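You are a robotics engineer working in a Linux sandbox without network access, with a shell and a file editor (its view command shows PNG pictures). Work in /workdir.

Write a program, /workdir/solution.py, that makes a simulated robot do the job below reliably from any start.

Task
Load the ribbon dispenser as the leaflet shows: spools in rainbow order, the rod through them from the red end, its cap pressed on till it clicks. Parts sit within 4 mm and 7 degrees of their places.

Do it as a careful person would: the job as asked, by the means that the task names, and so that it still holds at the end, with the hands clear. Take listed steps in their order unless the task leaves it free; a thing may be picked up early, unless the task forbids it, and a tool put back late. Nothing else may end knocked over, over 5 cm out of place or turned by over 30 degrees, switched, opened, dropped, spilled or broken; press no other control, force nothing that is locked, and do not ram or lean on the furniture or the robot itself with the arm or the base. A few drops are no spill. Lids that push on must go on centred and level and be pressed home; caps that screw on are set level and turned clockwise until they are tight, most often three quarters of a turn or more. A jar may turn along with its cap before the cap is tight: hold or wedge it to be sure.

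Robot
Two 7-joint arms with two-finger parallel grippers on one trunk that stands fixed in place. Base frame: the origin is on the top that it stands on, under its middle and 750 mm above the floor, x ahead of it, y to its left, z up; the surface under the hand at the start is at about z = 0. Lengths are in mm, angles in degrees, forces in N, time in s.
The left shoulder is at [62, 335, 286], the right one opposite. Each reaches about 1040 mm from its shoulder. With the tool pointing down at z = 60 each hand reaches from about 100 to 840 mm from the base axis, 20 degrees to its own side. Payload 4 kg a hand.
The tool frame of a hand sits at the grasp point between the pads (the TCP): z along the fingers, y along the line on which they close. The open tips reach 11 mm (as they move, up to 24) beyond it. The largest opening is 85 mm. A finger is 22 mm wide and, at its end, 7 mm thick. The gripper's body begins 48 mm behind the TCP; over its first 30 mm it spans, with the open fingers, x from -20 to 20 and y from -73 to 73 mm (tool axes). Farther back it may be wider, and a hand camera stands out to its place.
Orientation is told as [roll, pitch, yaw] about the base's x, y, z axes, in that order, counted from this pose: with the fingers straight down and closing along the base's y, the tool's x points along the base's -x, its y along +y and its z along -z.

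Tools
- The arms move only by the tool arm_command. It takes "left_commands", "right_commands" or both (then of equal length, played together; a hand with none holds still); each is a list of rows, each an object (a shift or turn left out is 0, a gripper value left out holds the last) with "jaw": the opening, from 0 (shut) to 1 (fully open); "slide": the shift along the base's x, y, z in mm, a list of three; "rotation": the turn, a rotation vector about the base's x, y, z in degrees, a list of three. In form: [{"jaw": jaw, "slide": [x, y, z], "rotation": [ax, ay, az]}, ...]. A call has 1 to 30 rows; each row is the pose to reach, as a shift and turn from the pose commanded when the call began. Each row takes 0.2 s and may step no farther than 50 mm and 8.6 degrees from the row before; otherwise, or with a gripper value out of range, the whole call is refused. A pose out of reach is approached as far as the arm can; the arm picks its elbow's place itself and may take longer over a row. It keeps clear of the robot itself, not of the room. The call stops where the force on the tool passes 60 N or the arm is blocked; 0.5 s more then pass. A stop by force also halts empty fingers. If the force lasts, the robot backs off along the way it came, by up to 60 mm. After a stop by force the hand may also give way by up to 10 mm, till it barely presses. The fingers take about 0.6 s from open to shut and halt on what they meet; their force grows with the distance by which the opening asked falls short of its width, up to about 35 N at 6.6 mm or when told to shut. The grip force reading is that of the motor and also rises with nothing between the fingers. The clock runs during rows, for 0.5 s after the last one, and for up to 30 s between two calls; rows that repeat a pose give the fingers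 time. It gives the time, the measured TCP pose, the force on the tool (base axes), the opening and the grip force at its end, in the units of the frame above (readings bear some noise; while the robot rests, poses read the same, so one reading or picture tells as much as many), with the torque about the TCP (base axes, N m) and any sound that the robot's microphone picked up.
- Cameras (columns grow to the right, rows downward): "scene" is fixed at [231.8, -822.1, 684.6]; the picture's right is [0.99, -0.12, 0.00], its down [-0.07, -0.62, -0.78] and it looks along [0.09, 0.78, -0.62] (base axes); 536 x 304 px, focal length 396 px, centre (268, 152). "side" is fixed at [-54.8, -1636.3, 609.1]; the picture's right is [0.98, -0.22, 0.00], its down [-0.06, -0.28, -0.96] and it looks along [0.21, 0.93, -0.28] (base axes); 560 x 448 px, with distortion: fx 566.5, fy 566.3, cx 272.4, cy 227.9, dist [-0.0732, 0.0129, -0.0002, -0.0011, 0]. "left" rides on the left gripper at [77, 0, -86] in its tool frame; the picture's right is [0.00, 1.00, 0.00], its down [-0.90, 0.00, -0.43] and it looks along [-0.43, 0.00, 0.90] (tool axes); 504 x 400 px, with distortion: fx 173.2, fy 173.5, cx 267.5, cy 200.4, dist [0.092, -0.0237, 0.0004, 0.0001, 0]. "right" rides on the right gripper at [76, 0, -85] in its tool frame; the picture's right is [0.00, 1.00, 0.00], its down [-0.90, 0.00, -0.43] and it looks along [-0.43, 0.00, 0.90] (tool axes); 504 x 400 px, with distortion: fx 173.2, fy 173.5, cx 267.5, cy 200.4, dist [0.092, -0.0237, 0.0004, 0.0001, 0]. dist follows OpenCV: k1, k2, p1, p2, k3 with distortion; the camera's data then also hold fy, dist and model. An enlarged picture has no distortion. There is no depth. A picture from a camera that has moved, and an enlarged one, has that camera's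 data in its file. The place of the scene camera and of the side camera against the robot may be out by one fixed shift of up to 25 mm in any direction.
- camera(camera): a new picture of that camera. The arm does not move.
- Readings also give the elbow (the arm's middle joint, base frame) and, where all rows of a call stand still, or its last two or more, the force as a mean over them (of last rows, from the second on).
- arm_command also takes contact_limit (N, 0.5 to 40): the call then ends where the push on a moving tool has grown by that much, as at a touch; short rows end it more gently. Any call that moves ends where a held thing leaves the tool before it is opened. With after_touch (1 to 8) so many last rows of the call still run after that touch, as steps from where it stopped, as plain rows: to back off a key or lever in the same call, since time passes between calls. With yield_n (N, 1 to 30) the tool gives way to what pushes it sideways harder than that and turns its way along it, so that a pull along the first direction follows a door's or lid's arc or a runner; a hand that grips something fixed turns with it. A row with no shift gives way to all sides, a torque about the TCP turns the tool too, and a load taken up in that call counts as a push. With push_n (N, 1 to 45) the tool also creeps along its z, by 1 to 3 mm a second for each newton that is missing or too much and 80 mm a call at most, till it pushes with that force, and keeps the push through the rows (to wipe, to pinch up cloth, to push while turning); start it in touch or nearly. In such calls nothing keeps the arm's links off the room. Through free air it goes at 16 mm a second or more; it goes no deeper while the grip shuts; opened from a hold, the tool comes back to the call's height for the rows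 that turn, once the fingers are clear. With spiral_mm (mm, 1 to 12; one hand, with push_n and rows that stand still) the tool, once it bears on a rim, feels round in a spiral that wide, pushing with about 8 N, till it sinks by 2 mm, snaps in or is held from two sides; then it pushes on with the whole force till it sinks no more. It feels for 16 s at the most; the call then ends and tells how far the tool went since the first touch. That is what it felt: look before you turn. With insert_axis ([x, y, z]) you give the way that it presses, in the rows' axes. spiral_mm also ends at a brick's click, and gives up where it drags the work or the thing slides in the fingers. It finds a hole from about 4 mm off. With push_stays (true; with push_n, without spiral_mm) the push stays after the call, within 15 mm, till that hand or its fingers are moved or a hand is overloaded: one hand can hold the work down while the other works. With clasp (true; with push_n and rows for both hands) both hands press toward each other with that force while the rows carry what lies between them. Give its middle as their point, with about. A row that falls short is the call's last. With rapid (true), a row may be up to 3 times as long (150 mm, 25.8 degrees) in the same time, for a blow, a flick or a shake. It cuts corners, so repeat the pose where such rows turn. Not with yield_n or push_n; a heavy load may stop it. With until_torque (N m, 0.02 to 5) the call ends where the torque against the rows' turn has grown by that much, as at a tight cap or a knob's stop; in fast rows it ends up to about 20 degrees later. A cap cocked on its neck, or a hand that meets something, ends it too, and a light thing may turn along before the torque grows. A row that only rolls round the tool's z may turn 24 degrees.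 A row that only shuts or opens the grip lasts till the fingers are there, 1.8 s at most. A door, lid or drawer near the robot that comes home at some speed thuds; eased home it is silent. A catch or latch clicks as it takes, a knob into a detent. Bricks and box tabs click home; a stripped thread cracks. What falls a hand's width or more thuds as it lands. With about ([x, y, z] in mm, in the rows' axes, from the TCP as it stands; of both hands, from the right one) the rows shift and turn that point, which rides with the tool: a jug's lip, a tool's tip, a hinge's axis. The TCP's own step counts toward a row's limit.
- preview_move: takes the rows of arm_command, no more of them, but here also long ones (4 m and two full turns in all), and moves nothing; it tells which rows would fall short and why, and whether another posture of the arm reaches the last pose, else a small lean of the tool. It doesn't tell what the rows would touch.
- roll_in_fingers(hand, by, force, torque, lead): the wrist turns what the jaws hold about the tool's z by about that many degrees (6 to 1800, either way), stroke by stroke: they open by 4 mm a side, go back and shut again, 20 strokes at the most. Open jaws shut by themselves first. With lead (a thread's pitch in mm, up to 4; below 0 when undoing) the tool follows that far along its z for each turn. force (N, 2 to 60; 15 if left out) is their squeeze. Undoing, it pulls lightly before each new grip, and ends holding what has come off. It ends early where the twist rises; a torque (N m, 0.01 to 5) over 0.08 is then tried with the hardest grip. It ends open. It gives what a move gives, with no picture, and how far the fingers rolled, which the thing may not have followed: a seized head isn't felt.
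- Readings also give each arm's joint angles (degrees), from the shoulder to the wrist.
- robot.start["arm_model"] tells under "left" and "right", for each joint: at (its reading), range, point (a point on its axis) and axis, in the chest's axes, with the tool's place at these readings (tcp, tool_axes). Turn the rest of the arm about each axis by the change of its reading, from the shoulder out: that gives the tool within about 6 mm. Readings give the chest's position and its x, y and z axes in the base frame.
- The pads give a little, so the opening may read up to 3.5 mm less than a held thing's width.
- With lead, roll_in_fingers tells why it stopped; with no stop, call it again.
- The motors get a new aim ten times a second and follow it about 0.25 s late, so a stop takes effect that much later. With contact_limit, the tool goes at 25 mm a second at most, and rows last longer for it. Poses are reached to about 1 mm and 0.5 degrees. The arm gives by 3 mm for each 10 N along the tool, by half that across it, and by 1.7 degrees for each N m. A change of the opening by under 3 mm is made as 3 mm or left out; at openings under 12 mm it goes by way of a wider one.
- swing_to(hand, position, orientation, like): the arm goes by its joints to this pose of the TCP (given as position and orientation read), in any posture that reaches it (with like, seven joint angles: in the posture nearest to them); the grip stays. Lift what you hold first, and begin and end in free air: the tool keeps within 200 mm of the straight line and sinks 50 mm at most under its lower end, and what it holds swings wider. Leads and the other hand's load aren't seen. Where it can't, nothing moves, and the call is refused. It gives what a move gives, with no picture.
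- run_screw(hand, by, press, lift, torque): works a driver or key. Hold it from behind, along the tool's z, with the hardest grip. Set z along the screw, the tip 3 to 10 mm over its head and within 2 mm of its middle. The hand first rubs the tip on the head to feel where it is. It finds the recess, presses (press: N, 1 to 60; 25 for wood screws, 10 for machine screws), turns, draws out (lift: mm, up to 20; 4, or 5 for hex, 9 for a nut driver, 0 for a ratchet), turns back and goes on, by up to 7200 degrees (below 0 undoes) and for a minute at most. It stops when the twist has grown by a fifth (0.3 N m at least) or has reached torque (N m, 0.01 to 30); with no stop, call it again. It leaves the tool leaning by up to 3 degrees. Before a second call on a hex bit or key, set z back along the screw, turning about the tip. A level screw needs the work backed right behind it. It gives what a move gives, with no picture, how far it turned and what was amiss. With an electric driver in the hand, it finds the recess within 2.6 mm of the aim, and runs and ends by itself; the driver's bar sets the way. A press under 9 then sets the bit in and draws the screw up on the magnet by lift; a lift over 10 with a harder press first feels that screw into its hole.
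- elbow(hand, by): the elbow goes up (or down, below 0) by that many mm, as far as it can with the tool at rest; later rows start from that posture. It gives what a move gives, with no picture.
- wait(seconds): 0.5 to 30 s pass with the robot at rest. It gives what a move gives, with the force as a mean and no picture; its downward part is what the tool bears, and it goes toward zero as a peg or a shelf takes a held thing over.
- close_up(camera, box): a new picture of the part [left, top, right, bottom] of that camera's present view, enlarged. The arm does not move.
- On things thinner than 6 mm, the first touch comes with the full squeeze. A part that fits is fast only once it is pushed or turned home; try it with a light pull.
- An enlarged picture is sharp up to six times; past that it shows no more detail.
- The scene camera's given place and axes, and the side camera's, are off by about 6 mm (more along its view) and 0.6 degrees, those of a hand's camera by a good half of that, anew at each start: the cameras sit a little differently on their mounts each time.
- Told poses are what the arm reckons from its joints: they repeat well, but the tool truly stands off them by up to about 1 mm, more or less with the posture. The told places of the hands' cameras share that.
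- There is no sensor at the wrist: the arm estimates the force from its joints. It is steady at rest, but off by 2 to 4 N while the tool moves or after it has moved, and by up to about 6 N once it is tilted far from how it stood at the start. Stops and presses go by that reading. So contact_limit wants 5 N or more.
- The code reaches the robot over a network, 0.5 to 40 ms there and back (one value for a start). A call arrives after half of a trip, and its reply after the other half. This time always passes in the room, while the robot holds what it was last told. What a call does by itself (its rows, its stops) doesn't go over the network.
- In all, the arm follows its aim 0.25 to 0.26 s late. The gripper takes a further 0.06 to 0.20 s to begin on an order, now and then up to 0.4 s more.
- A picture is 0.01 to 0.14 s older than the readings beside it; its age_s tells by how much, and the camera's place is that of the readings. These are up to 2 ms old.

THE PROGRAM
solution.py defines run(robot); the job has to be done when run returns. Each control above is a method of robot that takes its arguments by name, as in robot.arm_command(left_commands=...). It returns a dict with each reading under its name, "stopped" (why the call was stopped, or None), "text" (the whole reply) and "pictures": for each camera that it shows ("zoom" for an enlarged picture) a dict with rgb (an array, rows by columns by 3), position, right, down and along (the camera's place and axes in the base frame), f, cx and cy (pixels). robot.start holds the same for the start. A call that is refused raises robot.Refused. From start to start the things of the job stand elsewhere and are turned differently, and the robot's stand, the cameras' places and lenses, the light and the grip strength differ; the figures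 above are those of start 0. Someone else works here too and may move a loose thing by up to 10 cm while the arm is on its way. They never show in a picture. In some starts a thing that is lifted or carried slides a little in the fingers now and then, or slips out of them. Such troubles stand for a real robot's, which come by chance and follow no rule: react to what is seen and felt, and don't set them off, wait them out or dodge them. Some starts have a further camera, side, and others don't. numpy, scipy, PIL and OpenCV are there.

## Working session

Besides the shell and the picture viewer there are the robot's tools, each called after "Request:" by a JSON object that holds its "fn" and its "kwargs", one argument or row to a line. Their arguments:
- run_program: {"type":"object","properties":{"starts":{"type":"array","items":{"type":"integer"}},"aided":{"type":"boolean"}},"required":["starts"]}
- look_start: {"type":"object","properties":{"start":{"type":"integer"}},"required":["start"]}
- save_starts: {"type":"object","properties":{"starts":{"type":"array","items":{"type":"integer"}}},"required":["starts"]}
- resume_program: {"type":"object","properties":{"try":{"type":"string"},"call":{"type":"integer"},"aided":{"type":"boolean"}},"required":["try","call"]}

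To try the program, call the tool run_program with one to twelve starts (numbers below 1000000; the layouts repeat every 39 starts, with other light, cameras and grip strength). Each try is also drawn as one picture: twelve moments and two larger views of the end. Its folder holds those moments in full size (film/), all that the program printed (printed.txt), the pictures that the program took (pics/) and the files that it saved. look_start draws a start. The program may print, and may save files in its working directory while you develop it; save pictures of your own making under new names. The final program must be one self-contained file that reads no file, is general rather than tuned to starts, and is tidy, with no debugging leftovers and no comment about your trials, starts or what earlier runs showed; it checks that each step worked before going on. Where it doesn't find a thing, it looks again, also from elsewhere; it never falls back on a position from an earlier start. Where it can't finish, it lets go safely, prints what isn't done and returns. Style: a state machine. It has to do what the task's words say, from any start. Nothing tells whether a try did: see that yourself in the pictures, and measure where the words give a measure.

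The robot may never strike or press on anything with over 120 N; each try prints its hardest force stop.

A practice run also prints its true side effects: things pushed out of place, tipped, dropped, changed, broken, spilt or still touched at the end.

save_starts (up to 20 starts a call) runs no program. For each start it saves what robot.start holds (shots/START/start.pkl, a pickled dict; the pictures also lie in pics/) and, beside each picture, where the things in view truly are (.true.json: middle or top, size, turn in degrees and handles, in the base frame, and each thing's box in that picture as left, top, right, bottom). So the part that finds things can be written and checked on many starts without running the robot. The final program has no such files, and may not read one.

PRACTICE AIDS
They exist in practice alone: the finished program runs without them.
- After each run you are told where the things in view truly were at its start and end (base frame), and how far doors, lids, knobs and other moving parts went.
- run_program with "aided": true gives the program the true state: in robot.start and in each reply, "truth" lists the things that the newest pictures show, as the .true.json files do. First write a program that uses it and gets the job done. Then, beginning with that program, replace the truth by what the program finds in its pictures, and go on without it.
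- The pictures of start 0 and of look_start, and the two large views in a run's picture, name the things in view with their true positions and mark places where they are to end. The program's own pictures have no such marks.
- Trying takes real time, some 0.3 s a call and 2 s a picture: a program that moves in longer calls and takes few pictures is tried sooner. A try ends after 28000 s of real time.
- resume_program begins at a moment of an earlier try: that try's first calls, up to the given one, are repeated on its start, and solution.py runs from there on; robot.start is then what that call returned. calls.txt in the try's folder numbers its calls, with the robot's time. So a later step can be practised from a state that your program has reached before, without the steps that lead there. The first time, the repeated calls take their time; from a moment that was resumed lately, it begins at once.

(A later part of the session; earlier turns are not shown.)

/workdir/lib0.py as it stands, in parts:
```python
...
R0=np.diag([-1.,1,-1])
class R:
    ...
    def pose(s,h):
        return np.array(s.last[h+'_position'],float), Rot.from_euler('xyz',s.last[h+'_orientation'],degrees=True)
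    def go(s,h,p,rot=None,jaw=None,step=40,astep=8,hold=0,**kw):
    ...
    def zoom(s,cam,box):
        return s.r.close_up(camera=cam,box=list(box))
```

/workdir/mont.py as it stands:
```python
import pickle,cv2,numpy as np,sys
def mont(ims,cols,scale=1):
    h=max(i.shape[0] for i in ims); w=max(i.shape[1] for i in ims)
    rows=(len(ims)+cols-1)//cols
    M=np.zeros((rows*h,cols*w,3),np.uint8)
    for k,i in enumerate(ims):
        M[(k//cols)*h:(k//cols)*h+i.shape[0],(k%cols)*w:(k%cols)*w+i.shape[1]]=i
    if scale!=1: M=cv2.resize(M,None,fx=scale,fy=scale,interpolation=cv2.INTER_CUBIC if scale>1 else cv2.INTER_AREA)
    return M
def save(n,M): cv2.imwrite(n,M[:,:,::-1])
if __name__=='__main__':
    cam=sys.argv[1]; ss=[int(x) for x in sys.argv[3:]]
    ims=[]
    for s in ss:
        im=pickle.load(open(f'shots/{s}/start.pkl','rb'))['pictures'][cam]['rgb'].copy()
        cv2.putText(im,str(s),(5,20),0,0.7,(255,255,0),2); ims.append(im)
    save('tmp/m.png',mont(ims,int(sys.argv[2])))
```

Request:
{"fn": "run_program", "kwargs": {
  "starts": [0],
  "aided": true
}}

```text
start 0: the program ran to its end; ended at 7 s after 19 calls; force stops 0; side effects: none; picture: runs/004_start0/film.png
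truly, at the start (base frame, mm): ribbon dispenser middle [332.0, -74.0, 29.0], turned -78.0 degrees; red spool middle [180.0, -294.0, 11.0], turned 172.0 degrees; orange spool middle [266.0, 184.0, 11.0], turned -171.0 degrees; yellow spool middle [156.0, -207.0, 11.0], turned 126.0 degrees; green spool middle [128.0, 25.0, 11.0], turned 19.0 degrees; teal spool middle [414.0, 193.0, 11.0], turned 48.0 degrees; blue spool middle [358.0, -367.0, 11.0], turned 161.0 degrees; purple spool middle [287.0, 341.0, 11.0], turned -46.0 degrees; pink spool middle [439.0, -328.0, 11.0], turned 64.0 degrees; wooden rod middle [445.0, -50.0, 28.0], turned -168.0 degrees; end cap middle [446.0, -232.0, 13.0], turned 15.0 degrees; leaflet middle [639.0, -9.0, 133.0], turned -78.0 degrees; rod rest middle [442.0, -35.0, 15.0], turned -78.0 degrees; flameless candle middle [501.0, -709.0, 32.0], turned -79.0 degrees
truly, at the end (base frame, mm): ribbon dispenser middle [332.0, -74.0, 29.0], turned -78.0 degrees; red spool middle [180.0, -294.0, 11.0], turned 172.0 degrees; orange spool middle [266.0, 184.0, 11.0], turned -171.0 degrees; yellow spool middle [156.0, -207.0, 11.0], turned 126.0 degrees; green spool middle [128.0, 25.0, 11.0], turned 19.0 degrees; teal spool middle [414.0, 193.0, 11.0], turned 48.0 degrees; blue spool middle [358.0, -367.0, 11.0], turned 161.0 degrees; purple spool middle [287.0, 341.0, 11.0], turned -46.0 degrees; pink spool middle [439.0, -328.0, 11.0], turned 64.0 degrees; wooden rod middle [445.0, -50.0, 28.0], turned -168.0 degrees; end cap middle [446.0, -232.0, 13.0], turned 15.0 degrees; rod rest middle [442.0, -35.0, 15.0], turned -78.0 degrees; leaflet middle [639.0, -9.0, 133.0], turned -78.0 degrees
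time_s: 2.7
left_position: [419.9, 20.3, 300.2]
left_orientation: [-0.3, -40.1, 0.4]
left_force: [-0.4, -0.8, 0.2]
left_moment: [0.16, 0.16, 0.27]
left_finger_gap: 85.2
left_finger_force: 0.0
left_joint angles: [60.2, 11.0, -2.6, 110.0, 49.3, 49.9, 87.1]
left_elbow: [104.0, 262.9, 699.1]
right_position: [399.7, -400.4, 349.1]
right_orientation: [0.0, 0.0, 0.1]
right_force: [1.3, -0.8, 0.1]
right_moment: [0.35, 0.06, -0.04]
right_finger_gap: 85.2
right_finger_force: 0.0
right_joint angles: [57.1, 14.1, 86.8, 95.2, -14.1, 84.2, -148.9]
right_elbow: [127.9, -245.1, 692.1]
left joints allow a turn about the tool's z of: [90.0, -270.0]
chest position: [0.0, 0.1, 285.9]
chest axes: [[1.0, 0.0, 0.0], [0.0, 1.0, 0.0], [0.0, 0.0, 1.0]]
dict_keys(['stopped', 'text', 'time_s', 'left_position', 'left_orientation', 'left_force', 'left_moment', 'left_finger_gap', 'left_finger_force', 'left_joint angles', 'left_elbow', 'right_position', 'right_orientation', 'right_force', 'right_moment', 'right_finger_gap', 'right_finger_force', 'right_joint angles', 'right_elbow', "left joints allow a turn about the tool's z of", 'chest position', 'chest axes', 'truth', 'pictures']) dict_keys([])
taken
dict_keys(['stopped', 'text', 'taken', 'truth', 'pictures'])
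1.61 times; it has an f, cx and cy of its own
{'position': array([305.8,  19.2, 317.5]), 'right': array([-0.0015,  1.    , -0.0037]), 'down': array([0.4143, 0.004 , 0.9102]), 'along': array([ 9.102e-01, -1.000e-04, -4.143e-01]), 'f': 279.4, 'cx': 255.5, 'cy': 300.5, 'age_s': 0.02, 'rgb': (396, 504, 3)}
```

```bash
cd /workdir; ls runs/004_start0 runs/004_start0/pics; cat runs/004_start0/calls.txt | cut -c1-200; cat > mp.py <<'E'
import sys,cv2,glob
from mont import *
d=sys.argv[1]; cols=int(sys.argv[2]); sc=float(sys.argv[3])
fs=sorted(glob.glob(f'{d}/pics/*.png'))
if len(sys.argv)>4:
    sel=[]
    for a in sys.argv[4:]: sel+=[f for f in fs if f.split('/')[-1].startswith(a)]
    fs=sel
ims=[]
for f in fs:
    im=cv2.imread(f)[:,:,::-1].copy(); cv2.putText(im,f.split('/')[-1][:-4],(5,15),0,0.5,(255,255,0),1); ims.append(im)
save('tmp/m.png',mont(ims,cols,sc))
E
```

```text
runs/004_start0:
calls.txt
film
film.png
pics
printed.txt
solution.py

runs/004_start0/pics:
000_left.json
000_left.png
000_right.json
000_right.png
000_scene.json
000_scene.png
000_side.json
000_side.png
003_left.json
003_left.png
004_zoom.json
004_zoom.png
005_zoom.json
005_zoom.png
006_zoom.json
006_zoom.png
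007_zoom.json
007_zoom.png
008_zoom.json
008_zoom.png
010_left.json
010_left.png
011_zoom.json
011_zoom.png
012_zoom.json
012_zoom.png
013_zoom.json
013_zoom.png
016_zoom.json
016_zoom.png
017_zoom.json
017_zoom.png
018_zoom.json
018_zoom.png
019_zoom.json
019_zoom.png
020_zoom.json
020_zoom.png
1 0.9 s arm_command
2 2.7 s arm_command
3 2.7 s camera
4 2.7 s close_up
5 2.7 s close_up
6 2.7 s close_up
7 2.7 s close_up
8 2.8 s close_up
9 4.7 s arm_command
10 4.7 s camera
11 4.7 s close_up
12 4.7 s close_up
13 4.7 s close_up
14 6.6 s arm_command
15 6.6 s close_up
16 6.6 s close_up
17 6.6 s close_up
18 6.6 s close_up
19 6.6 s close_up
```

```bash
cd /workdir; python3 mp.py runs/004_start0 3 1 003 004 005 006 007 008; cp tmp/m.png tmp/m1.png; python3 mp.py runs/004_start0 3 1 01 02
```

```text
(no output)
```

View /workdir/tmp/m1.png

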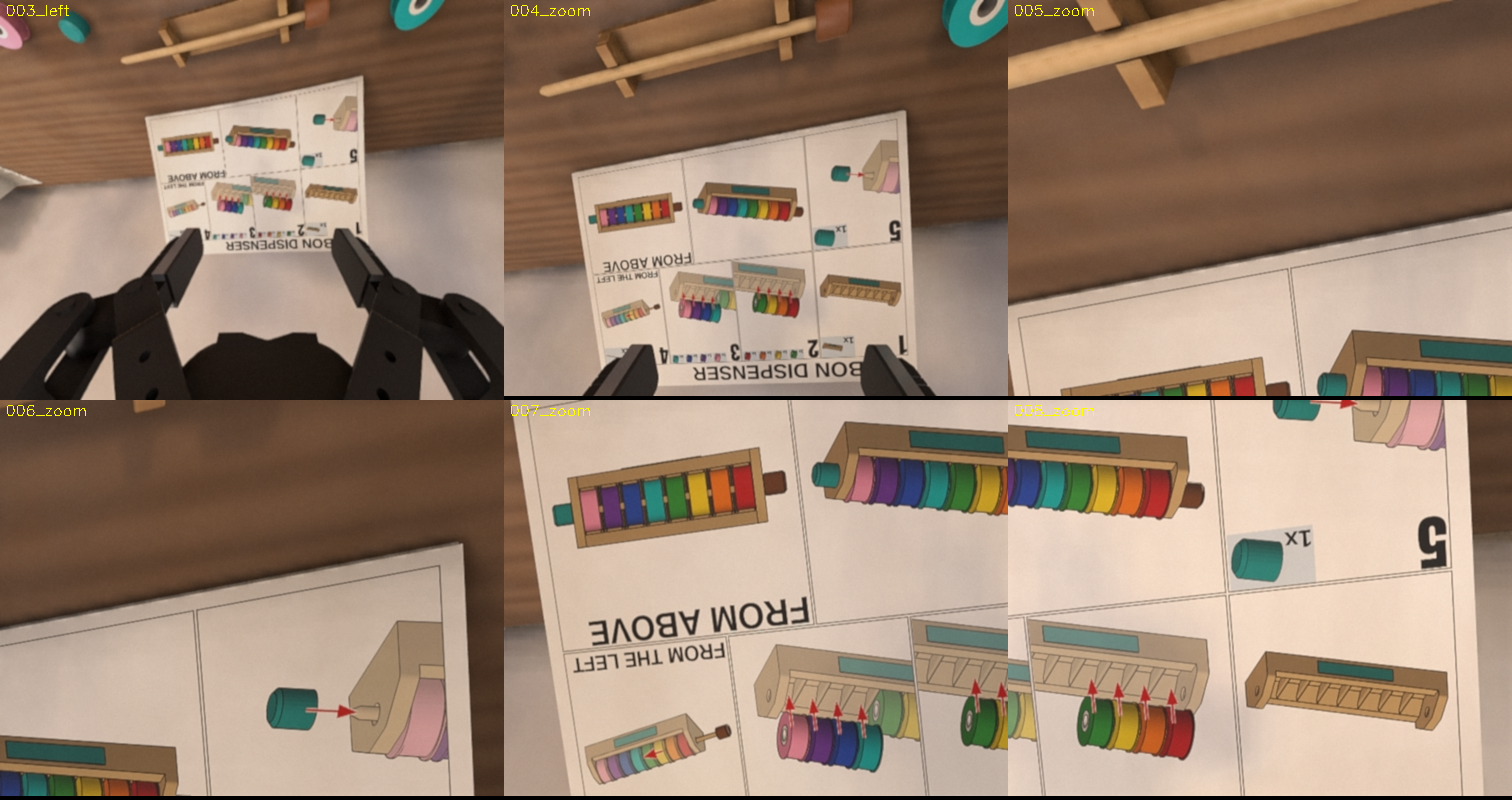

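View /workdir/tmp/m.png

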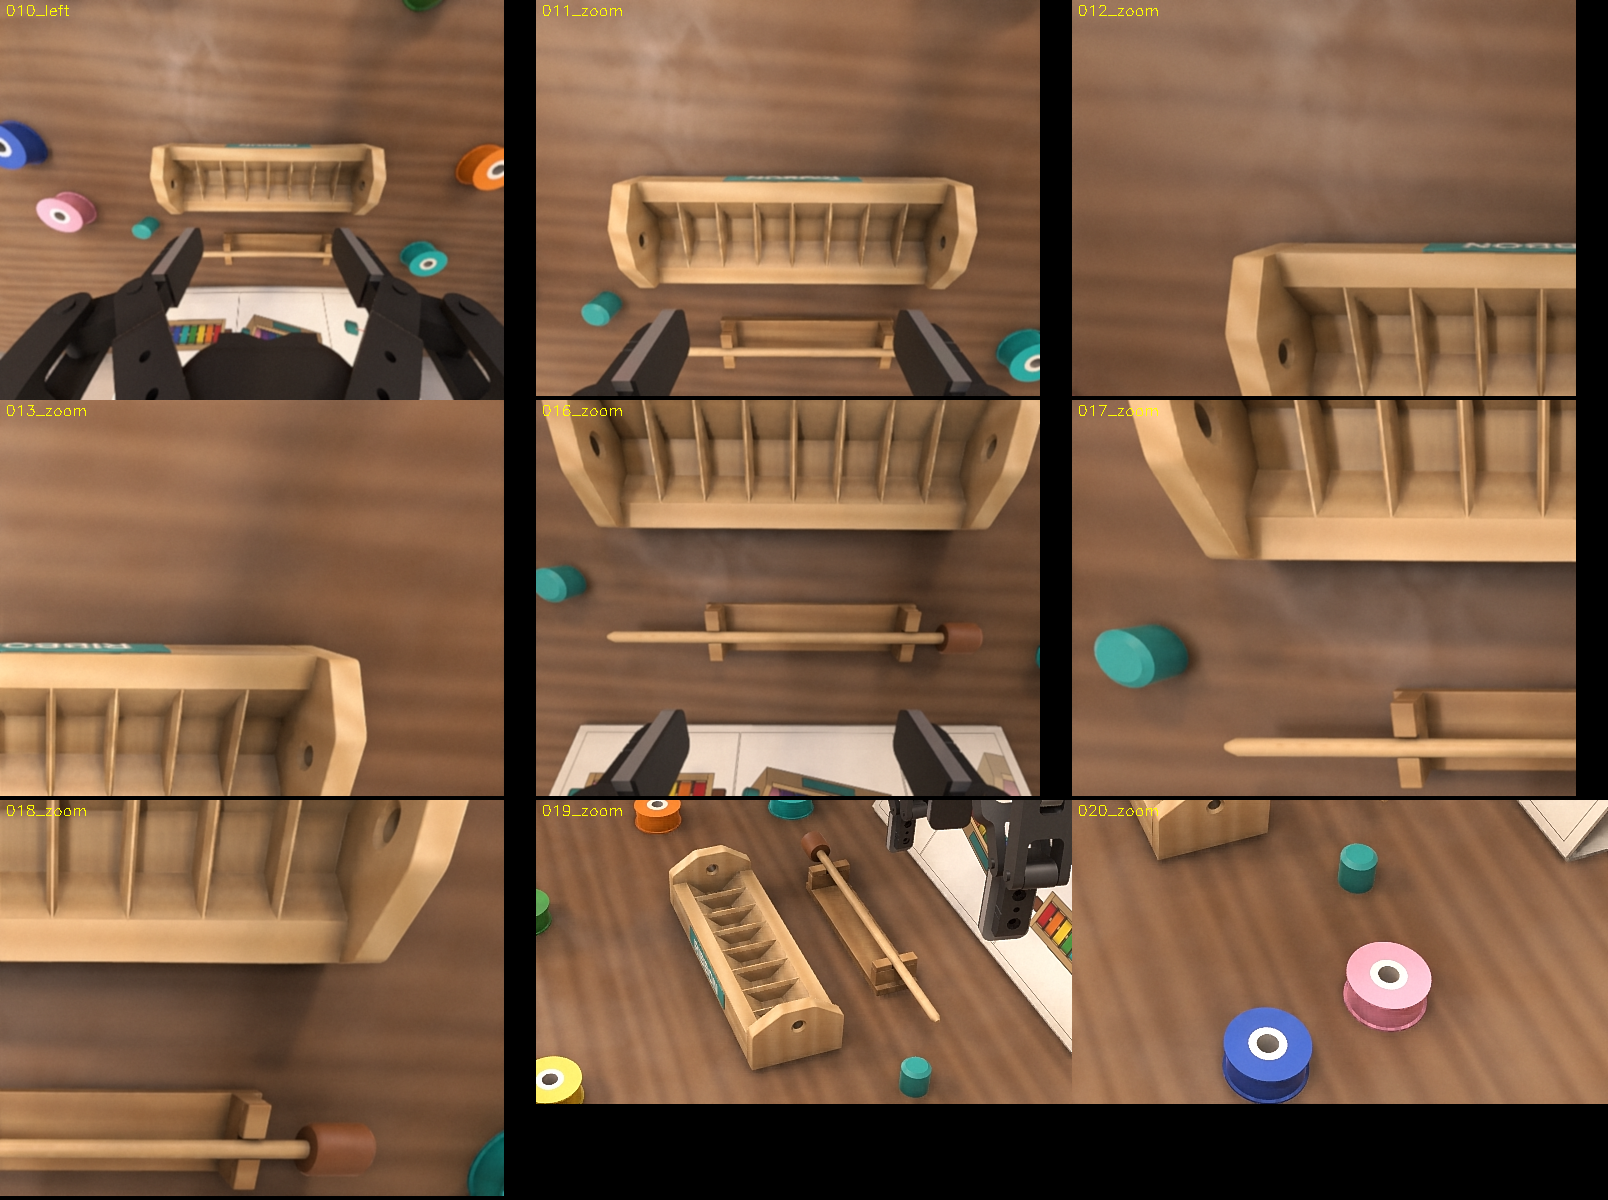

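```bash
cd /workdir; cat >> lib0.py <<'E'
    def cam(s,h):
        p,r=s.pose(h); M=r.as_matrix()@R0
        return p+M@np.array([76.5,0,-86]), M@np.array([[0,1,0],[-.903,0,-.429],[-.429,0,.903]]).T
    def zoomat(s,h,P,half):
        c,M=s.cam(h); q=M.T@(np.array(P,float)-c)
        u=267.5+173.2*q[0]/q[2]; v=200.4+173.5*q[1]/q[2]; w=max(half*173.2/q[2],42)
        return s.zoom(h,[max(0,u-w),max(0,v-w*.79),min(504,u+w),min(400,v+w*.79)])
    def view(s,h,P,dist,pitch,yaw,off=-8):
        r=Rot.from_euler('xyz',[0,pitch,yaw],degrees=True); M=r.as_matrix()@R0
        a=np.radians(25.4+off)
        c=np.array(P,float)-dist*(M@np.array([-np.sin(a),0,np.cos(a)]))
        return s.go(h,c-M@np.array([76.5,0,-86]),r)
E
cat lib0.py > solution.py; cat >> solution.py <<'E'
import pickle
def run(robot):
    r=R(robot); log=[]
    def z(h,P,half):
        o=r.zoomat(h,P,half); log.append((h,r.pose(h)[0],r.pose(h)[1].as_matrix(),o['pictures']['zoom']))
    D=np.array([284,3,35.])
    r.go('right',[350,-400,350])
    for pitch,yaw in [(15,0),(-30,0),(35,0)]:
        o=r.view('left',D,230,pitch,yaw); print(o['left_position'],o['left_orientation'])
        z('left',D,150); z('left',D+[0,85,0],55); z('left',D+[0,-85,0],55)
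    r.go('left',[350,150,250],[0,0,-30])
    E=D+[0,120,0]
    for pitch,yaw,d in [(-10,-90,200),(-45,-90,240)]:
        o=r.view('left',E,d,pitch,yaw,-15); print(o['left_position'],o['left_orientation'])
        z('left',E,55); z('left',D,110)
    r.go('left',[350,200,250],[0,0,-30])
    for P in ([399,130,28],[399,-125,28]):
        o=r.view('left',P,210,10,0); z('left',P,45)
    r.go('left',[350,300,300],[0,0,0])
    for P in ([308,-215,11],[238,-244,13]):
      for pitch,yaw in [(15,30),(-40,80)]:
        r.go('right',[350,-300,250],[0,pitch,yaw])
        o=r.view('right',P,220,pitch,yaw,-15); print(o['right_position'],o['right_orientation']); z('right',P,45)
    pickle.dump(log,open('log.pkl','wb'))
E
```

```text
(no output)
```

Request:
{"fn": "run_program", "kwargs": {
  "starts": [23]
}}

```text
start 23: the program ran to its end; ended at 41 s after 38 calls; force stops 0; side effects: none; picture: runs/005_start23/film.png
truly, at the start (base frame, mm): ribbon dispenser middle [284.0, 3.0, 29.0], turned -90.0 degrees; red spool middle [486.0, -294.0, 11.0], turned -83.0 degrees; orange spool middle [465.0, 269.0, 11.0], turned 63.0 degrees; yellow spool middle [195.0, -350.0, 11.0], turned -97.0 degrees; green spool middle [290.0, 378.0, 11.0], turned 154.0 degrees; teal spool middle [322.0, 264.0, 11.0], turned 124.0 degrees; blue spool middle [358.0, -294.0, 11.0], turned -31.0 degrees; purple spool middle [157.0, 153.0, 11.0], turned 113.0 degrees; pink spool middle [308.0, -215.0, 11.0], turned -80.0 degrees; wooden rod middle [399.0, 3.0, 28.0], turned 180.0 degrees; end cap middle [238.0, -244.0, 13.0], turned -57.0 degrees; leaflet middle [597.0, 2.0, 133.0], turned -90.0 degrees; rod rest middle [399.0, 18.0, 15.0], turned -90.0 degrees
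truly, at the end (base frame, mm): ribbon dispenser middle [284.0, 3.0, 29.0], turned -90.0 degrees; red spool middle [486.0, -294.0, 11.0], turned -83.0 degrees; orange spool middle [465.0, 269.0, 11.0], turned 63.0 degrees; yellow spool middle [195.0, -350.0, 11.0], turned -97.0 degrees; green spool middle [290.0, 378.0, 11.0], turned 154.0 degrees; teal spool middle [322.0, 264.0, 11.0], turned 124.0 degrees; blue spool middle [358.0, -294.0, 11.0], turned -31.0 degrees; purple spool middle [157.0, 153.0, 11.0], turned 113.0 degrees; pink spool middle [308.0, -215.0, 11.0], turned -80.0 degrees; wooden rod middle [399.0, 3.0, 28.0], turned 180.0 degrees; end cap middle [238.0, -244.0, 13.0], turned -57.0 degrees; rod rest middle [399.0, 18.0, 15.0], turned -90.0 degrees; candle cup middle [402.0, -658.0, 9.0], turned -79.0 degrees; leaflet middle [597.0, 2.0, 133.0], turned -90.0 degrees; flameless candle middle [501.0, -639.0, 32.0], turned -79.0 degrees
[325.1, 3.5, 161.7] [0.2, 15.0, 0.1]
[224.1, 3.1, 155.0] [-0.2, -30.0, 0.1]
[366.7, 2.1, 140.4] [-0.5, 34.8, -0.3]
[283.7, 101.8, 151.0] [-0.2, -10.0, -89.9]
STOP stopped in row 5 (left hand): the arm was blocked (upper arm on something outside); the commanded pose is now the measured one
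[284.5, 193.9, 176.9] [0.9, -41.1, -91.1]
[368.0, -180.1, 127.1] [0.0, 15.1, 30.0]
[297.9, -269.2, 133.9] [0.2, -40.2, 80.1]
[297.6, -209.6, 128.9] [0.0, 14.9, 30.2]
[238.3, -300.5, 142.9] [0.2, -40.4, 79.7]
```

```bash
cd /workdir; ls runs/005_start23/pics | grep png | tr '\n' ' '; python3 - <<'E'
import pickle
from mont import *
L=pickle.load(open('runs/005_start23/log.pkl','rb'))
ims=[]
for i,l in enumerate(L):
    im=l[3]['rgb'].copy(); cv2.putText(im,str(i),(5,15),0,0.5,(255,255,0),1); ims.append(im)
save('tmp/m.png',mont(ims[:9],3)); save('tmp/m1.png',mont(ims[9:],4))
E
```

```text
000_left.png 000_right.png 000_scene.png 000_side.png 003_zoom.png 004_zoom.png 005_zoom.png 008_zoom.png 009_zoom.png 010_zoom.png 012_zoom.png 013_zoom.png 014_zoom.png 018_zoom.png 019_zoom.png 021_zoom.png 022_zoom.png 026_zoom.png 028_zoom.png 033_zoom.png 037_zoom.png 041_zoom.png 044_zoom.png 
```

View /workdir/tmp/m.png

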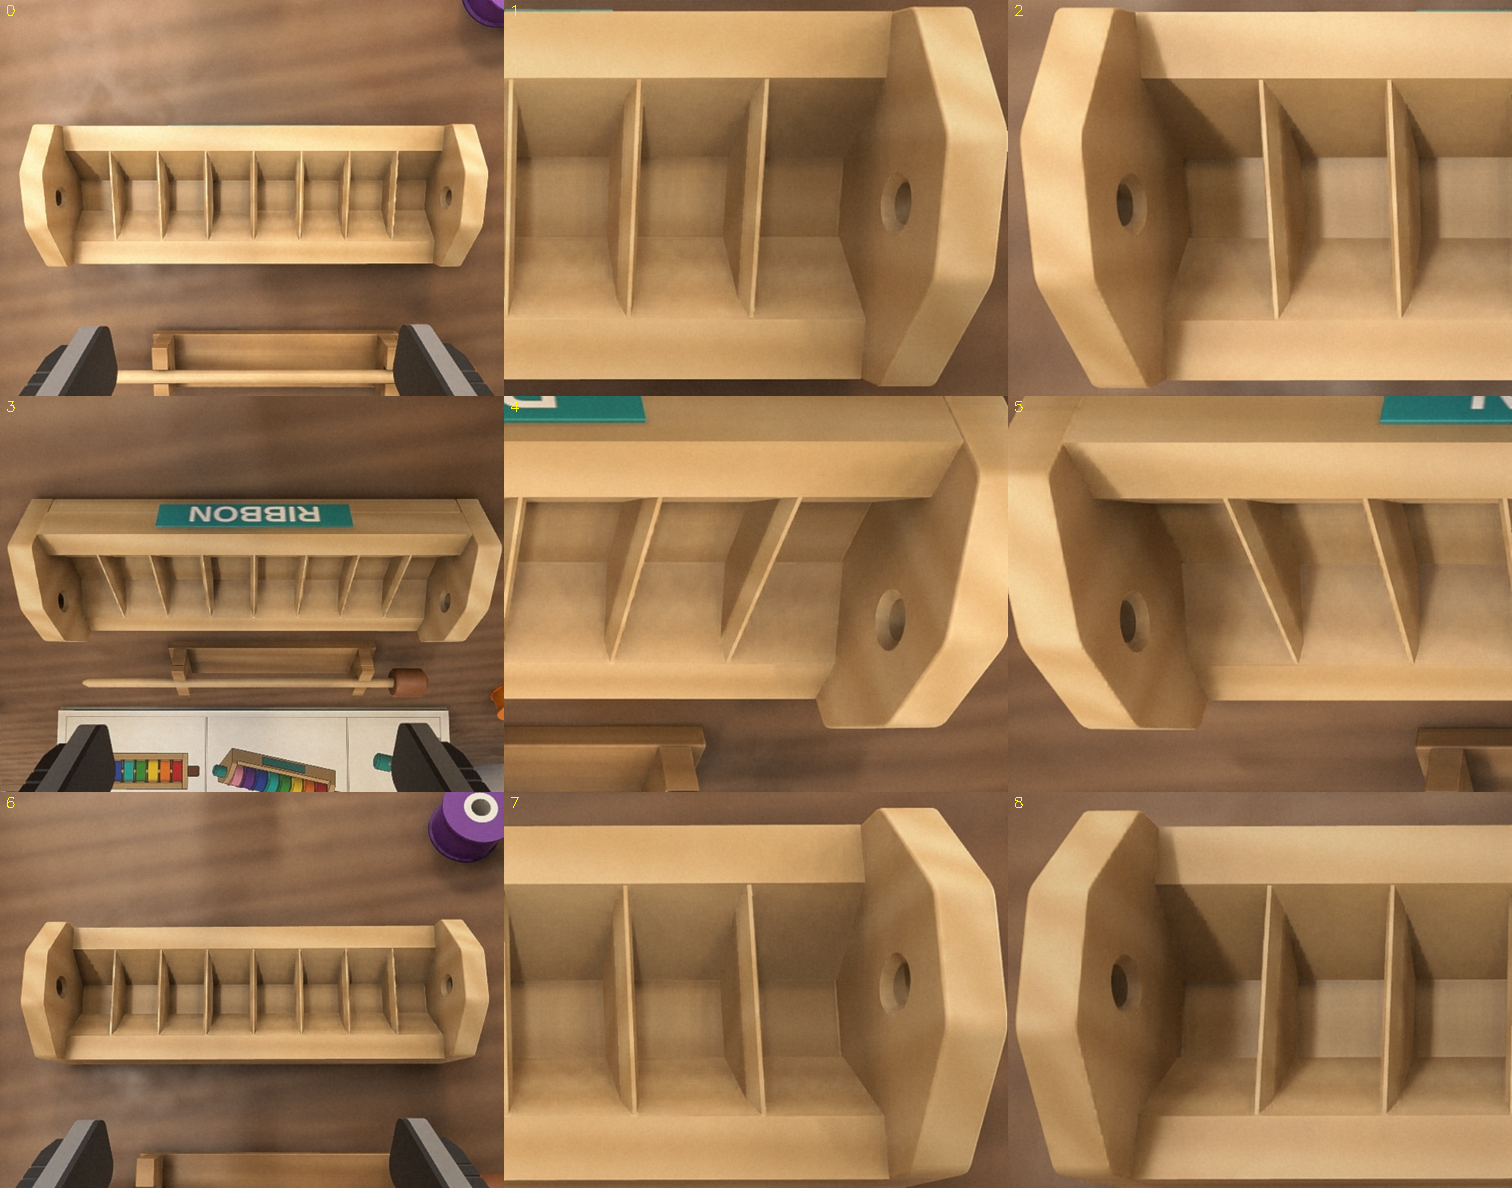

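View /workdir/tmp/m1.png

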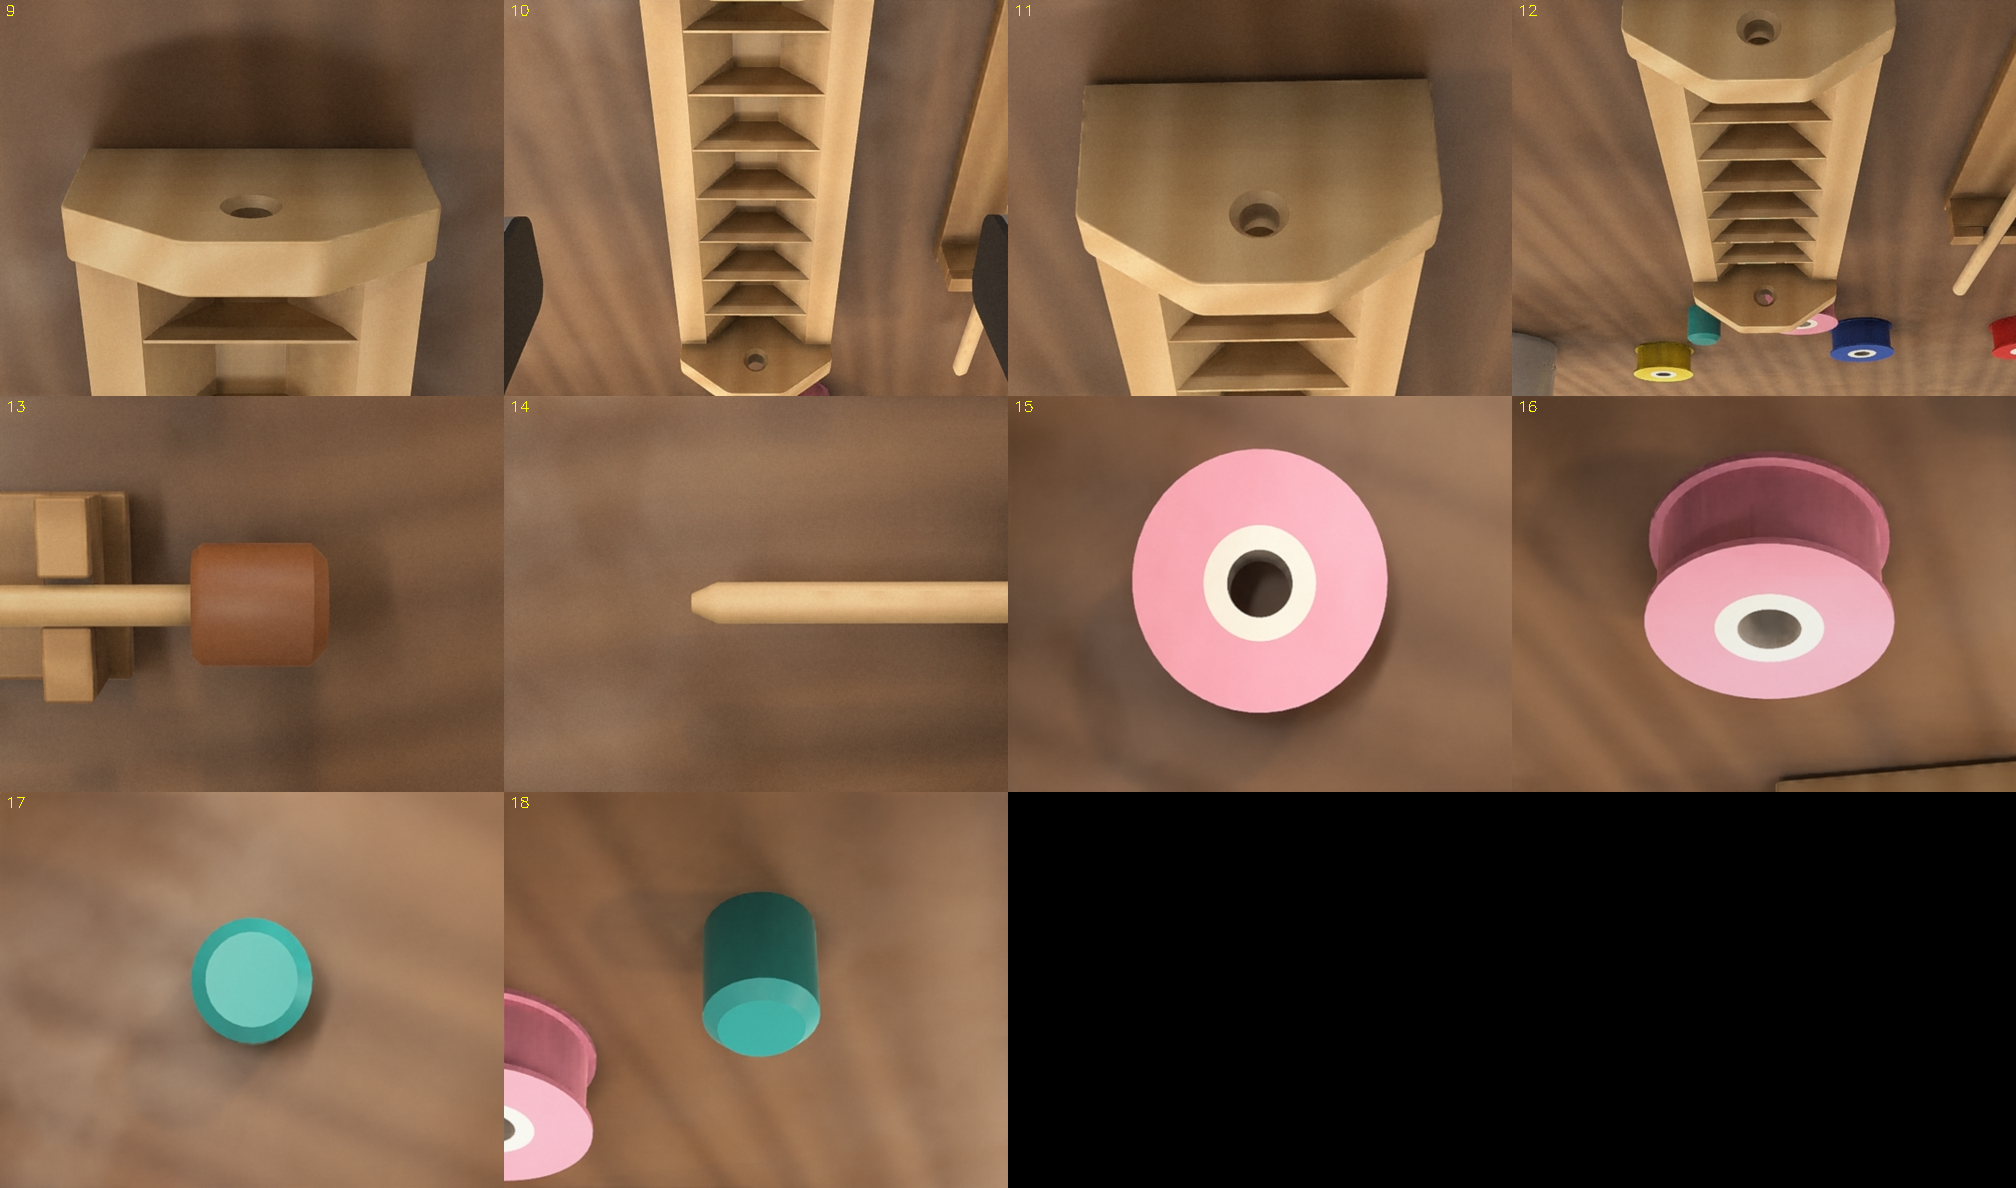

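View /workdir/runs/005_start23/film.png

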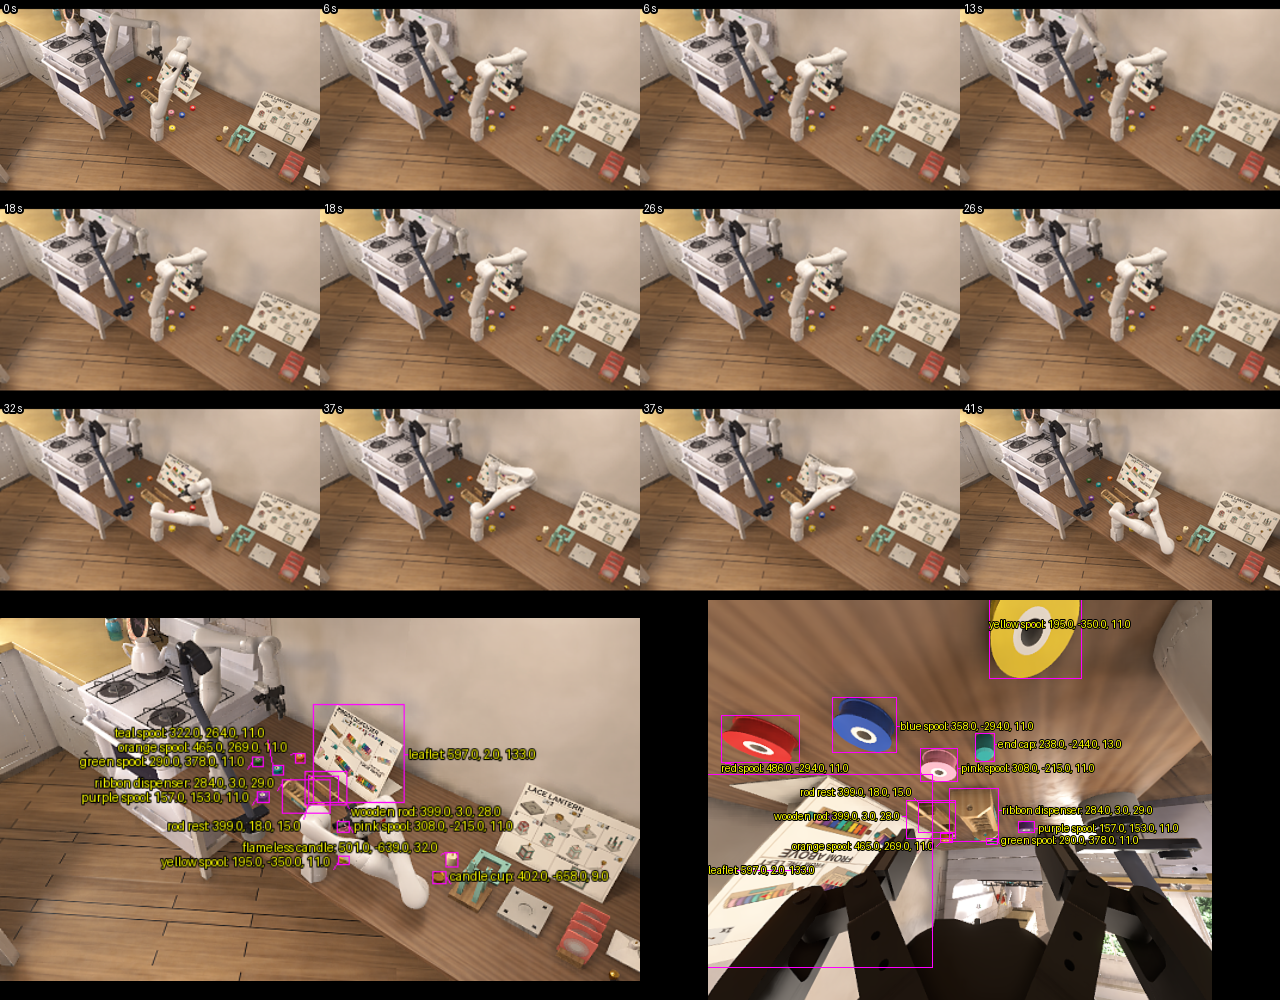

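```bash
cd /workdir; cat > tri.py <<'E'
import pickle,numpy as np
from scipy.optimize import least_squares
from scipy.spatial.transform import Rotation as Rot
L=pickle.load(open('runs/005_start23/log.pkl','rb'))
def off(i):
    return np.array([(i%3)*504,(i//3)*396]) if i<9 else np.array([((i-9)%4)*504,((i-9)//4)*396])
obs={
'red_in_top_f':{1:(945,133),4:(952,663),7:(943,1087)},
'divR_f':{1:(766,80),4:(799,498),7:(749,886),0:(398,152),3:(411,556),6:(391,949)},
'divR_b':{1:(752,315),4:(727,660),7:(763,1112),0:(392,237),3:(383,615),6:(397,1033)},
'divR2_f':{1:(639,80),4:(660,498),7:(625,886)},
'divR2_b':{1:(629,315),4:(610,660),7:(635,1112)},
'divP_f':{2:(1261,81),5:(1226,499),8:(1270,886),0:(110,152),3:(97,556),6:(116,949)},
'divP_b':{2:(1277,316),5:(1298,661),8:(1257,1113),0:(116,237),3:(125,615),6:(112,1033)},
'holeR_in':{1:(895,203),4:(890,620),7:(895,983)},
'holeP_in':{2:(1132,203),5:(1134,622),8:(1127,983)},
'holeR_out':{9:(251,206),11:(1258,214)},
'botR_f':{9:(89,149),11:(1085,86)},
'botR_b':{9:(414,150),11:(1428,79)},
'shR_f':{9:(62,207),11:(1076,212)},
'shR_b':{9:(440,207),11:(1442,208)},
'topRo_f':{9:(178,240),11:(1198,283),1:(1008,131),7:(995,887)},
'topRo_b':{9:(326,240),11:(1325,282),1:(995,275),7:(1006,1035)},
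'topRi_f':{9:(182,294),11:(1198,315),1:(945,133),7:(931,889)},
'topRi_b':{9:(322,294),11:(1320,313),1:(935,277),7:(942,1036)},
'lab1':{3:(156,505)},
}
del obs['red_in_top_f'],obs['lab1']
names=list(obs)
def proj(i,P,x):
    z=L[i][3]; M=np.stack([z['right'],z['down'],z['along']],1)
    c=z['position']+M@x[:3]; M=M@Rot.from_rotvec(x[3:6],degrees=True).as_matrix()
    q=M.T@(P-c); return np.array([z['cx']+z['f']*q[0]/q[2],z['cy']+z['f']*q[1]/q[2]])
def res(x):
    r=[x[:3]/4,x[3:6]/.4]
    for k,n in enumerate(names):
        for i,uv in obs[n].items(): r.append(proj(i,x[6+3*k:9+3*k],x)-(np.array(uv)-off(i)))
    return np.concatenate(r)
x=np.r_[np.zeros(6),np.tile([284,3,30.],len(names))]
s=least_squares(res,x,loss='soft_l1'); print(s.x[:6].round(2),np.abs(s.fun).mean(),np.abs(s.fun).max())
for k,n in enumerate(names): print(n,(s.x[6+3*k:9+3*k]-[284,3,0]).round(1))
x=s.x
def onz(i,uv,zz):
    z=L[i][3]; M=np.stack([z['right'],z['down'],z['along']],1)
    c=z['position']+M@x[:3]; M=M@Rot.from_rotvec(x[3:6],degrees=True).as_matrix()
    uv=np.array(uv)-off(i); d=M@np.array([(uv[0]-z['cx'])/z['f'],(uv[1]-z['cy'])/z['f'],1]); return c+d*(zz-c[2])/d[2]
print('rod',[onz(13,p,28).round(1) for p in [(191,545),(191,665),(329,560),(329,648),(315,543),(100,585),(100,626)]],[onz(14,p,28).round(1) for p in [(692,596),(692,609),(718,582),(718,623)]])
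print('spool',[onz(15,p,22).round(1) for p in [(1132,580),(1388,580),(1204,582),(1316,582),(1227,583),(1293,583)]])
print('cap',[onz(17,p,25).round(1) for p in [(205,979),(298,979)]],[onz(17,p,22).round(1) for p in [(191,981),(313,981)]])
E
python3 tri.py
```

```text
[-2.06 -1.2   2.83  0.4   0.21  0.07] 0.8106776744172508 9.593584565420883
divR_f [-26.5  81.7  32.8]
divR_b [24.6 82.  32.1]
divR2_f [-26.6  54.2  32.9]
divR2_b [24.6 54.3 32.2]
divP_f [-26.4 -83.2  33. ]
divP_b [ 24.7 -83.1  32.1]
holeR_in [ -0.9 107.4  42. ]
holeP_in [  -1.  -108.5   42.5]
holeR_out [ -1.4 120.1  39.9]
botR_f [-41.  120.2   2.2]
botR_b [ 38.6 120.    1.5]
shR_f [-41.5 118.9  37.6]
shR_b [ 38.7 119.5  38.5]
topRo_f [-15.4 120.2  57.9]
topRo_b [ 12.8 120.1  57.9]
topRi_f [-15.2 108.2  57.5]
topRi_b [ 12.9 108.3  57.5]
rod [array([387.9, 116. ,  28. ]), array([411.7, 115.6,  28. ]), array([390.8, 142.9,  28. ]), array([408.2, 143.3,  28. ]), array([387.5, 140.1,  28. ]), array([395.7,  98. ,  28. ]), array([403.8,  97.7,  28. ])] [array([ 397.6, -139.8,   28. ]), array([ 400.2, -139.8,   28. ]), array([ 394.9, -134.6,   28. ]), array([ 403. , -134.7,   28. ])]
spool [array([ 318. , -239.2,   22. ]), array([ 293.5, -197. ,   22. ]), array([ 311.4, -227.2,   22. ]), array([ 300.7, -208.7,   22. ]), array([ 309.4, -223.3,   22. ]), array([ 303.1, -212.4,   22. ])]
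cap [array([ 240.8, -254. ,   25. ]), array([ 232. , -238.8,   25. ])] [array([ 242.3, -256.4,   22. ]), array([ 230.5, -236.1,   22. ])]
```

```bash
cd /workdir; cat > kin0.py <<'E'
import numpy as np
from scipy.spatial.transform import Rotation as Rot
R0=np.diag([-1.,1,-1])
class Chain:
    def __init__(s,model,chest,axes):
        A=np.array(axes,float).T; c=np.array(chest,float)
        s.at=np.array(model['at']); s.lo,s.hi=np.array(model['range']).T
        s.pt=np.array(model['point'])@A.T+c
        ax=np.array(model['axis'])@A.T; s.ax=ax/np.linalg.norm(ax,axis=1)[:,None]
        s.tcp=A@np.array(model['tcp'])+c
        s.M=Rot.from_matrix(A@np.array(model['tool_axes']).T).as_matrix()
        s.K=np.array([[[0,-a[2],a[1]],[a[2],0,-a[0]],[-a[1],a[0],0]] for a in s.ax]); s.K2=s.K@s.K
    def fk(s,q):
        q=np.atleast_2d(q); n=len(q); d=np.radians(q-s.at)
        R=np.broadcast_to(np.eye(3),(n,3,3)); P=np.empty((n,7,3)); X=np.empty((n,7,3)); p=np.broadcast_to(s.pt[0],(n,3))
        for j in range(7):
            P[:,j]=p; X[:,j]=R@s.ax[j]
            R=R@(np.eye(3)+np.sin(d[:,j])[:,None,None]*s.K[j]+(1-np.cos(d[:,j]))[:,None,None]*s.K2[j])
            p=p+R@((s.pt[j+1] if j<6 else s.tcp)-s.pt[j])
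        return p,R@s.M,P,X
    def ik(s,p,M,q,iters=30):
        q=np.array(q,float)
        for it in range(iters):
            t,R,P,X=s.fk(q)
            e=np.concatenate([(p-t)/300,Rot.from_matrix(M@R.transpose(0,2,1)).as_rotvec()],1)
            J=np.concatenate([np.cross(X,t[:,None]-P)/300,X],2)
            dq=(J@np.linalg.solve(J.transpose(0,2,1)@J+1e-3*np.eye(6),e[...,None]))[...,0]
            dq*=np.minimum(1,.6/np.abs(dq).max(1,keepdims=True).clip(1e-9))
            q=q+np.degrees(dq); q=np.clip((q+180)%360-180,s.lo+3,s.hi-3)
        t,R,P,X=s.fk(q)
        ok=(np.linalg.norm(p-t,axis=1)<.5)&(Rot.from_matrix(M@R.transpose(0,2,1)).magnitude()<.005)
        return q,ok,P
E
python3 - <<'E'
import pickle,numpy as np
from kin0 import *
np.set_printoptions(precision=1,suppress=True,linewidth=150)
st=pickle.load(open('shots/0/start.pkl','rb'))
for h in ('left','right'):
    c=Chain(st['arm_model'][h],st['chest position'],st['chest axes'])
    t,R,P,X=c.fk(np.zeros(7)); print(h,t,'\n',R[0],'\n',P[0],'\n',X[0].round(2))
    e=[]
    for s in range(39):
        s2=pickle.load(open(f'shots/{s}/start.pkl','rb'))
        t,R,P,X=c.fk(s2[h+'_joint angles']); e.append(t[0]-s2[h+'_position'])
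    print(np.abs(e).max(0))
E
cat lib0.py kin0.py > solution.py; cat >> solution.py <<'E'
import pickle,time
def run(robot):
    np.set_printoptions(precision=1,suppress=True,linewidth=150)
    r=R(robot); log=[]; st=robot.start; rng=np.random.default_rng(0)
    C={h:Chain(st['arm_model'][h],st['chest position'],st['chest axes']) for h in('left','right')}
    def sw(h,p,o,like=None,rank=0):
        c=C[h]; M=Rot.from_euler('xyz',o,degrees=True).as_matrix()@R0; q0=np.array(r.last[h+'_joint angles'])
        if like is None:
            q,ok,P=c.ik(np.array(p,float),M,q0+rng.normal(0,40,(200,7)))
            cost=-P[:,3,2]+0.5*np.abs(q-q0).max(1)+1e4*~ok; like=q[np.argsort(cost)[rank]]
        t0=r.last['time_s']; w=time.time()
        try: r.last=robot.swing_to(hand=h,position=list(map(float,p)),orientation=list(map(float,o)),like=like.tolist())
        except robot.Refused as e: print('refused',e); return
        r.cmd[h]=r.pose(h)
        print(h,p,o,'->',r.last[h+'_position'],r.last[h+'_orientation'],'dq',np.array(r.last[h+'_joint angles'])-like,'moved',np.abs(like-q0).max().round(),'dt',round(r.last['time_s']-t0,1),'wall',round(time.time()-w,1),r.last['stopped'],'fkerr',c.fk(r.last[h+'_joint angles'])[0][0]-r.last[h+'_position'],r.last[h+'_elbow'])
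    def go(h,p,o=None,**k):
        q0=np.array(r.last[h+'_joint angles']); w=time.time(); t0=r.last['time_s']; r.go(h,p,o,**k)
        c=C[h]; q=q0[None]; p0,M0=c.fk(q)[:2]; M1=r.cmd[h][1].as_matrix()@R0; v=Rot.from_matrix(M1@M0[0].T).as_rotvec()
        for f in np.linspace(0,1,21)[1:]: q=c.ik(p0+(np.array(p)-p0)*f,Rot.from_rotvec(v*f).as_matrix()@M0[0],q,4)[0]
        print('go',h,p,'->',r.last[h+'_position'],r.last[h+'_orientation'],'q',r.last[h+'_joint angles'],'vs minnorm',np.array(r.last[h+'_joint angles'])-q[0],'dt',round(r.last['time_s']-t0,1),'wall',round(time.time()-w,1),r.last[h+'_force'])
    sw('left',[350,200,300],[0,0,0]); print(r.last['text'])
    sw('left',[350,200,300],[0,0,0],rank=60)
    go('left',[350,200,220]); go('left',[350,200,300]);go('left',[350,200,300],hold=10)
    sw('left',[350,200,300],[0,0,0])
    sw('left',[350,205,300],[0,0,0])
    sw('left',[300,250,150],[0,60,0])
    go('left',[300,250,80]); go('left',[300,250,150])
    sw('left',[300,100,180],[0,-30,-90])
    go('left',[300,100,110]); go('left',[300,100,180])
    sw('left',[350,200,200],[0,60,120])
    go('left',[350,200,100]); go('left',[350,200,200])
    sw('left',[350,250,300],[0,0,0])
    sw('right',[350,-150,200],[0,0,0])
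    sw('left',[330,130,260],[0,-50,-90])
    w=time.time(); o=robot.camera(camera='left'); print('pic',time.time()-w)
    for yaw,jaw in [(0,1),(90,.6),(180,.28)]:
        go('right',[350,-150,200],[0,0,yaw*.999],jaw=jaw,hold=3)
        w=time.time(); o=r.zoomat('left',[350,-150,290],150); print('zoom',time.time()-w); log.append((r.pose('right')[0],r.pose('right')[1].as_matrix(),r.last['right_finger_gap'],o['pictures']['zoom']))
        o=r.zoomat('left',[350,-150,210],60); log.append((r.pose('right')[0],r.pose('right')[1].as_matrix(),r.last['right_finger_gap'],o['pictures']['zoom']))
    o=robot.preview_move(left_commands=[{'slide':[0,-300,0]}]); print(o)
    pickle.dump(log,open('log.pkl','wb'))
E
```

```text
left [[  59.8  328.8 1330.5]] 
 [[-1.  0. -0.]
 [-0. -1.  0.]
 [-0.  0.  1.]] 
 [[  59.9  330.1  157.6]
 [  59.9  335.5  285.9]
 [  59.8  341.9  496.3]
 [  59.8  335.5  706.7]
 [  59.8  329.2  915.1]
 [  59.8  329.  1021. ]
 [  59.8  328.8 1188.5]] 
 [[ 0.  0. -1.]
 [-0.  1.  0.]
 [ 0. -0.  1.]
 [-0.  1. -0.]
 [-0.  0.  1.]
 [-0.  1. -0.]
 [-0.  0.  1.]]
[0.9 0.8 0.6]
right [[  60.2 -328.7 1330.5]] 
 [[-1.  0.  0.]
 [-0. -1. -0.]
 [ 0. -0.  1.]] 
 [[  60.1 -329.9  157.6]
 [  60.2 -335.3  285.9]
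 [  60.1 -341.6  496.3]
 [  60.1 -335.4  706.7]
 [  60.1 -328.9  915.2]
 [  60.2 -328.8 1021. ]
 [  60.1 -328.6 1188.4]] 
 [[ 0.  0.  1.]
 [-0.  1.  0.]
 [-0. -0. -1.]
 [-0.  1.  0.]
 [-0.  0. -1.]
 [-0.  1.  0.]
 [-0.  0. -1.]]
[0.7 1.  0.7]
```

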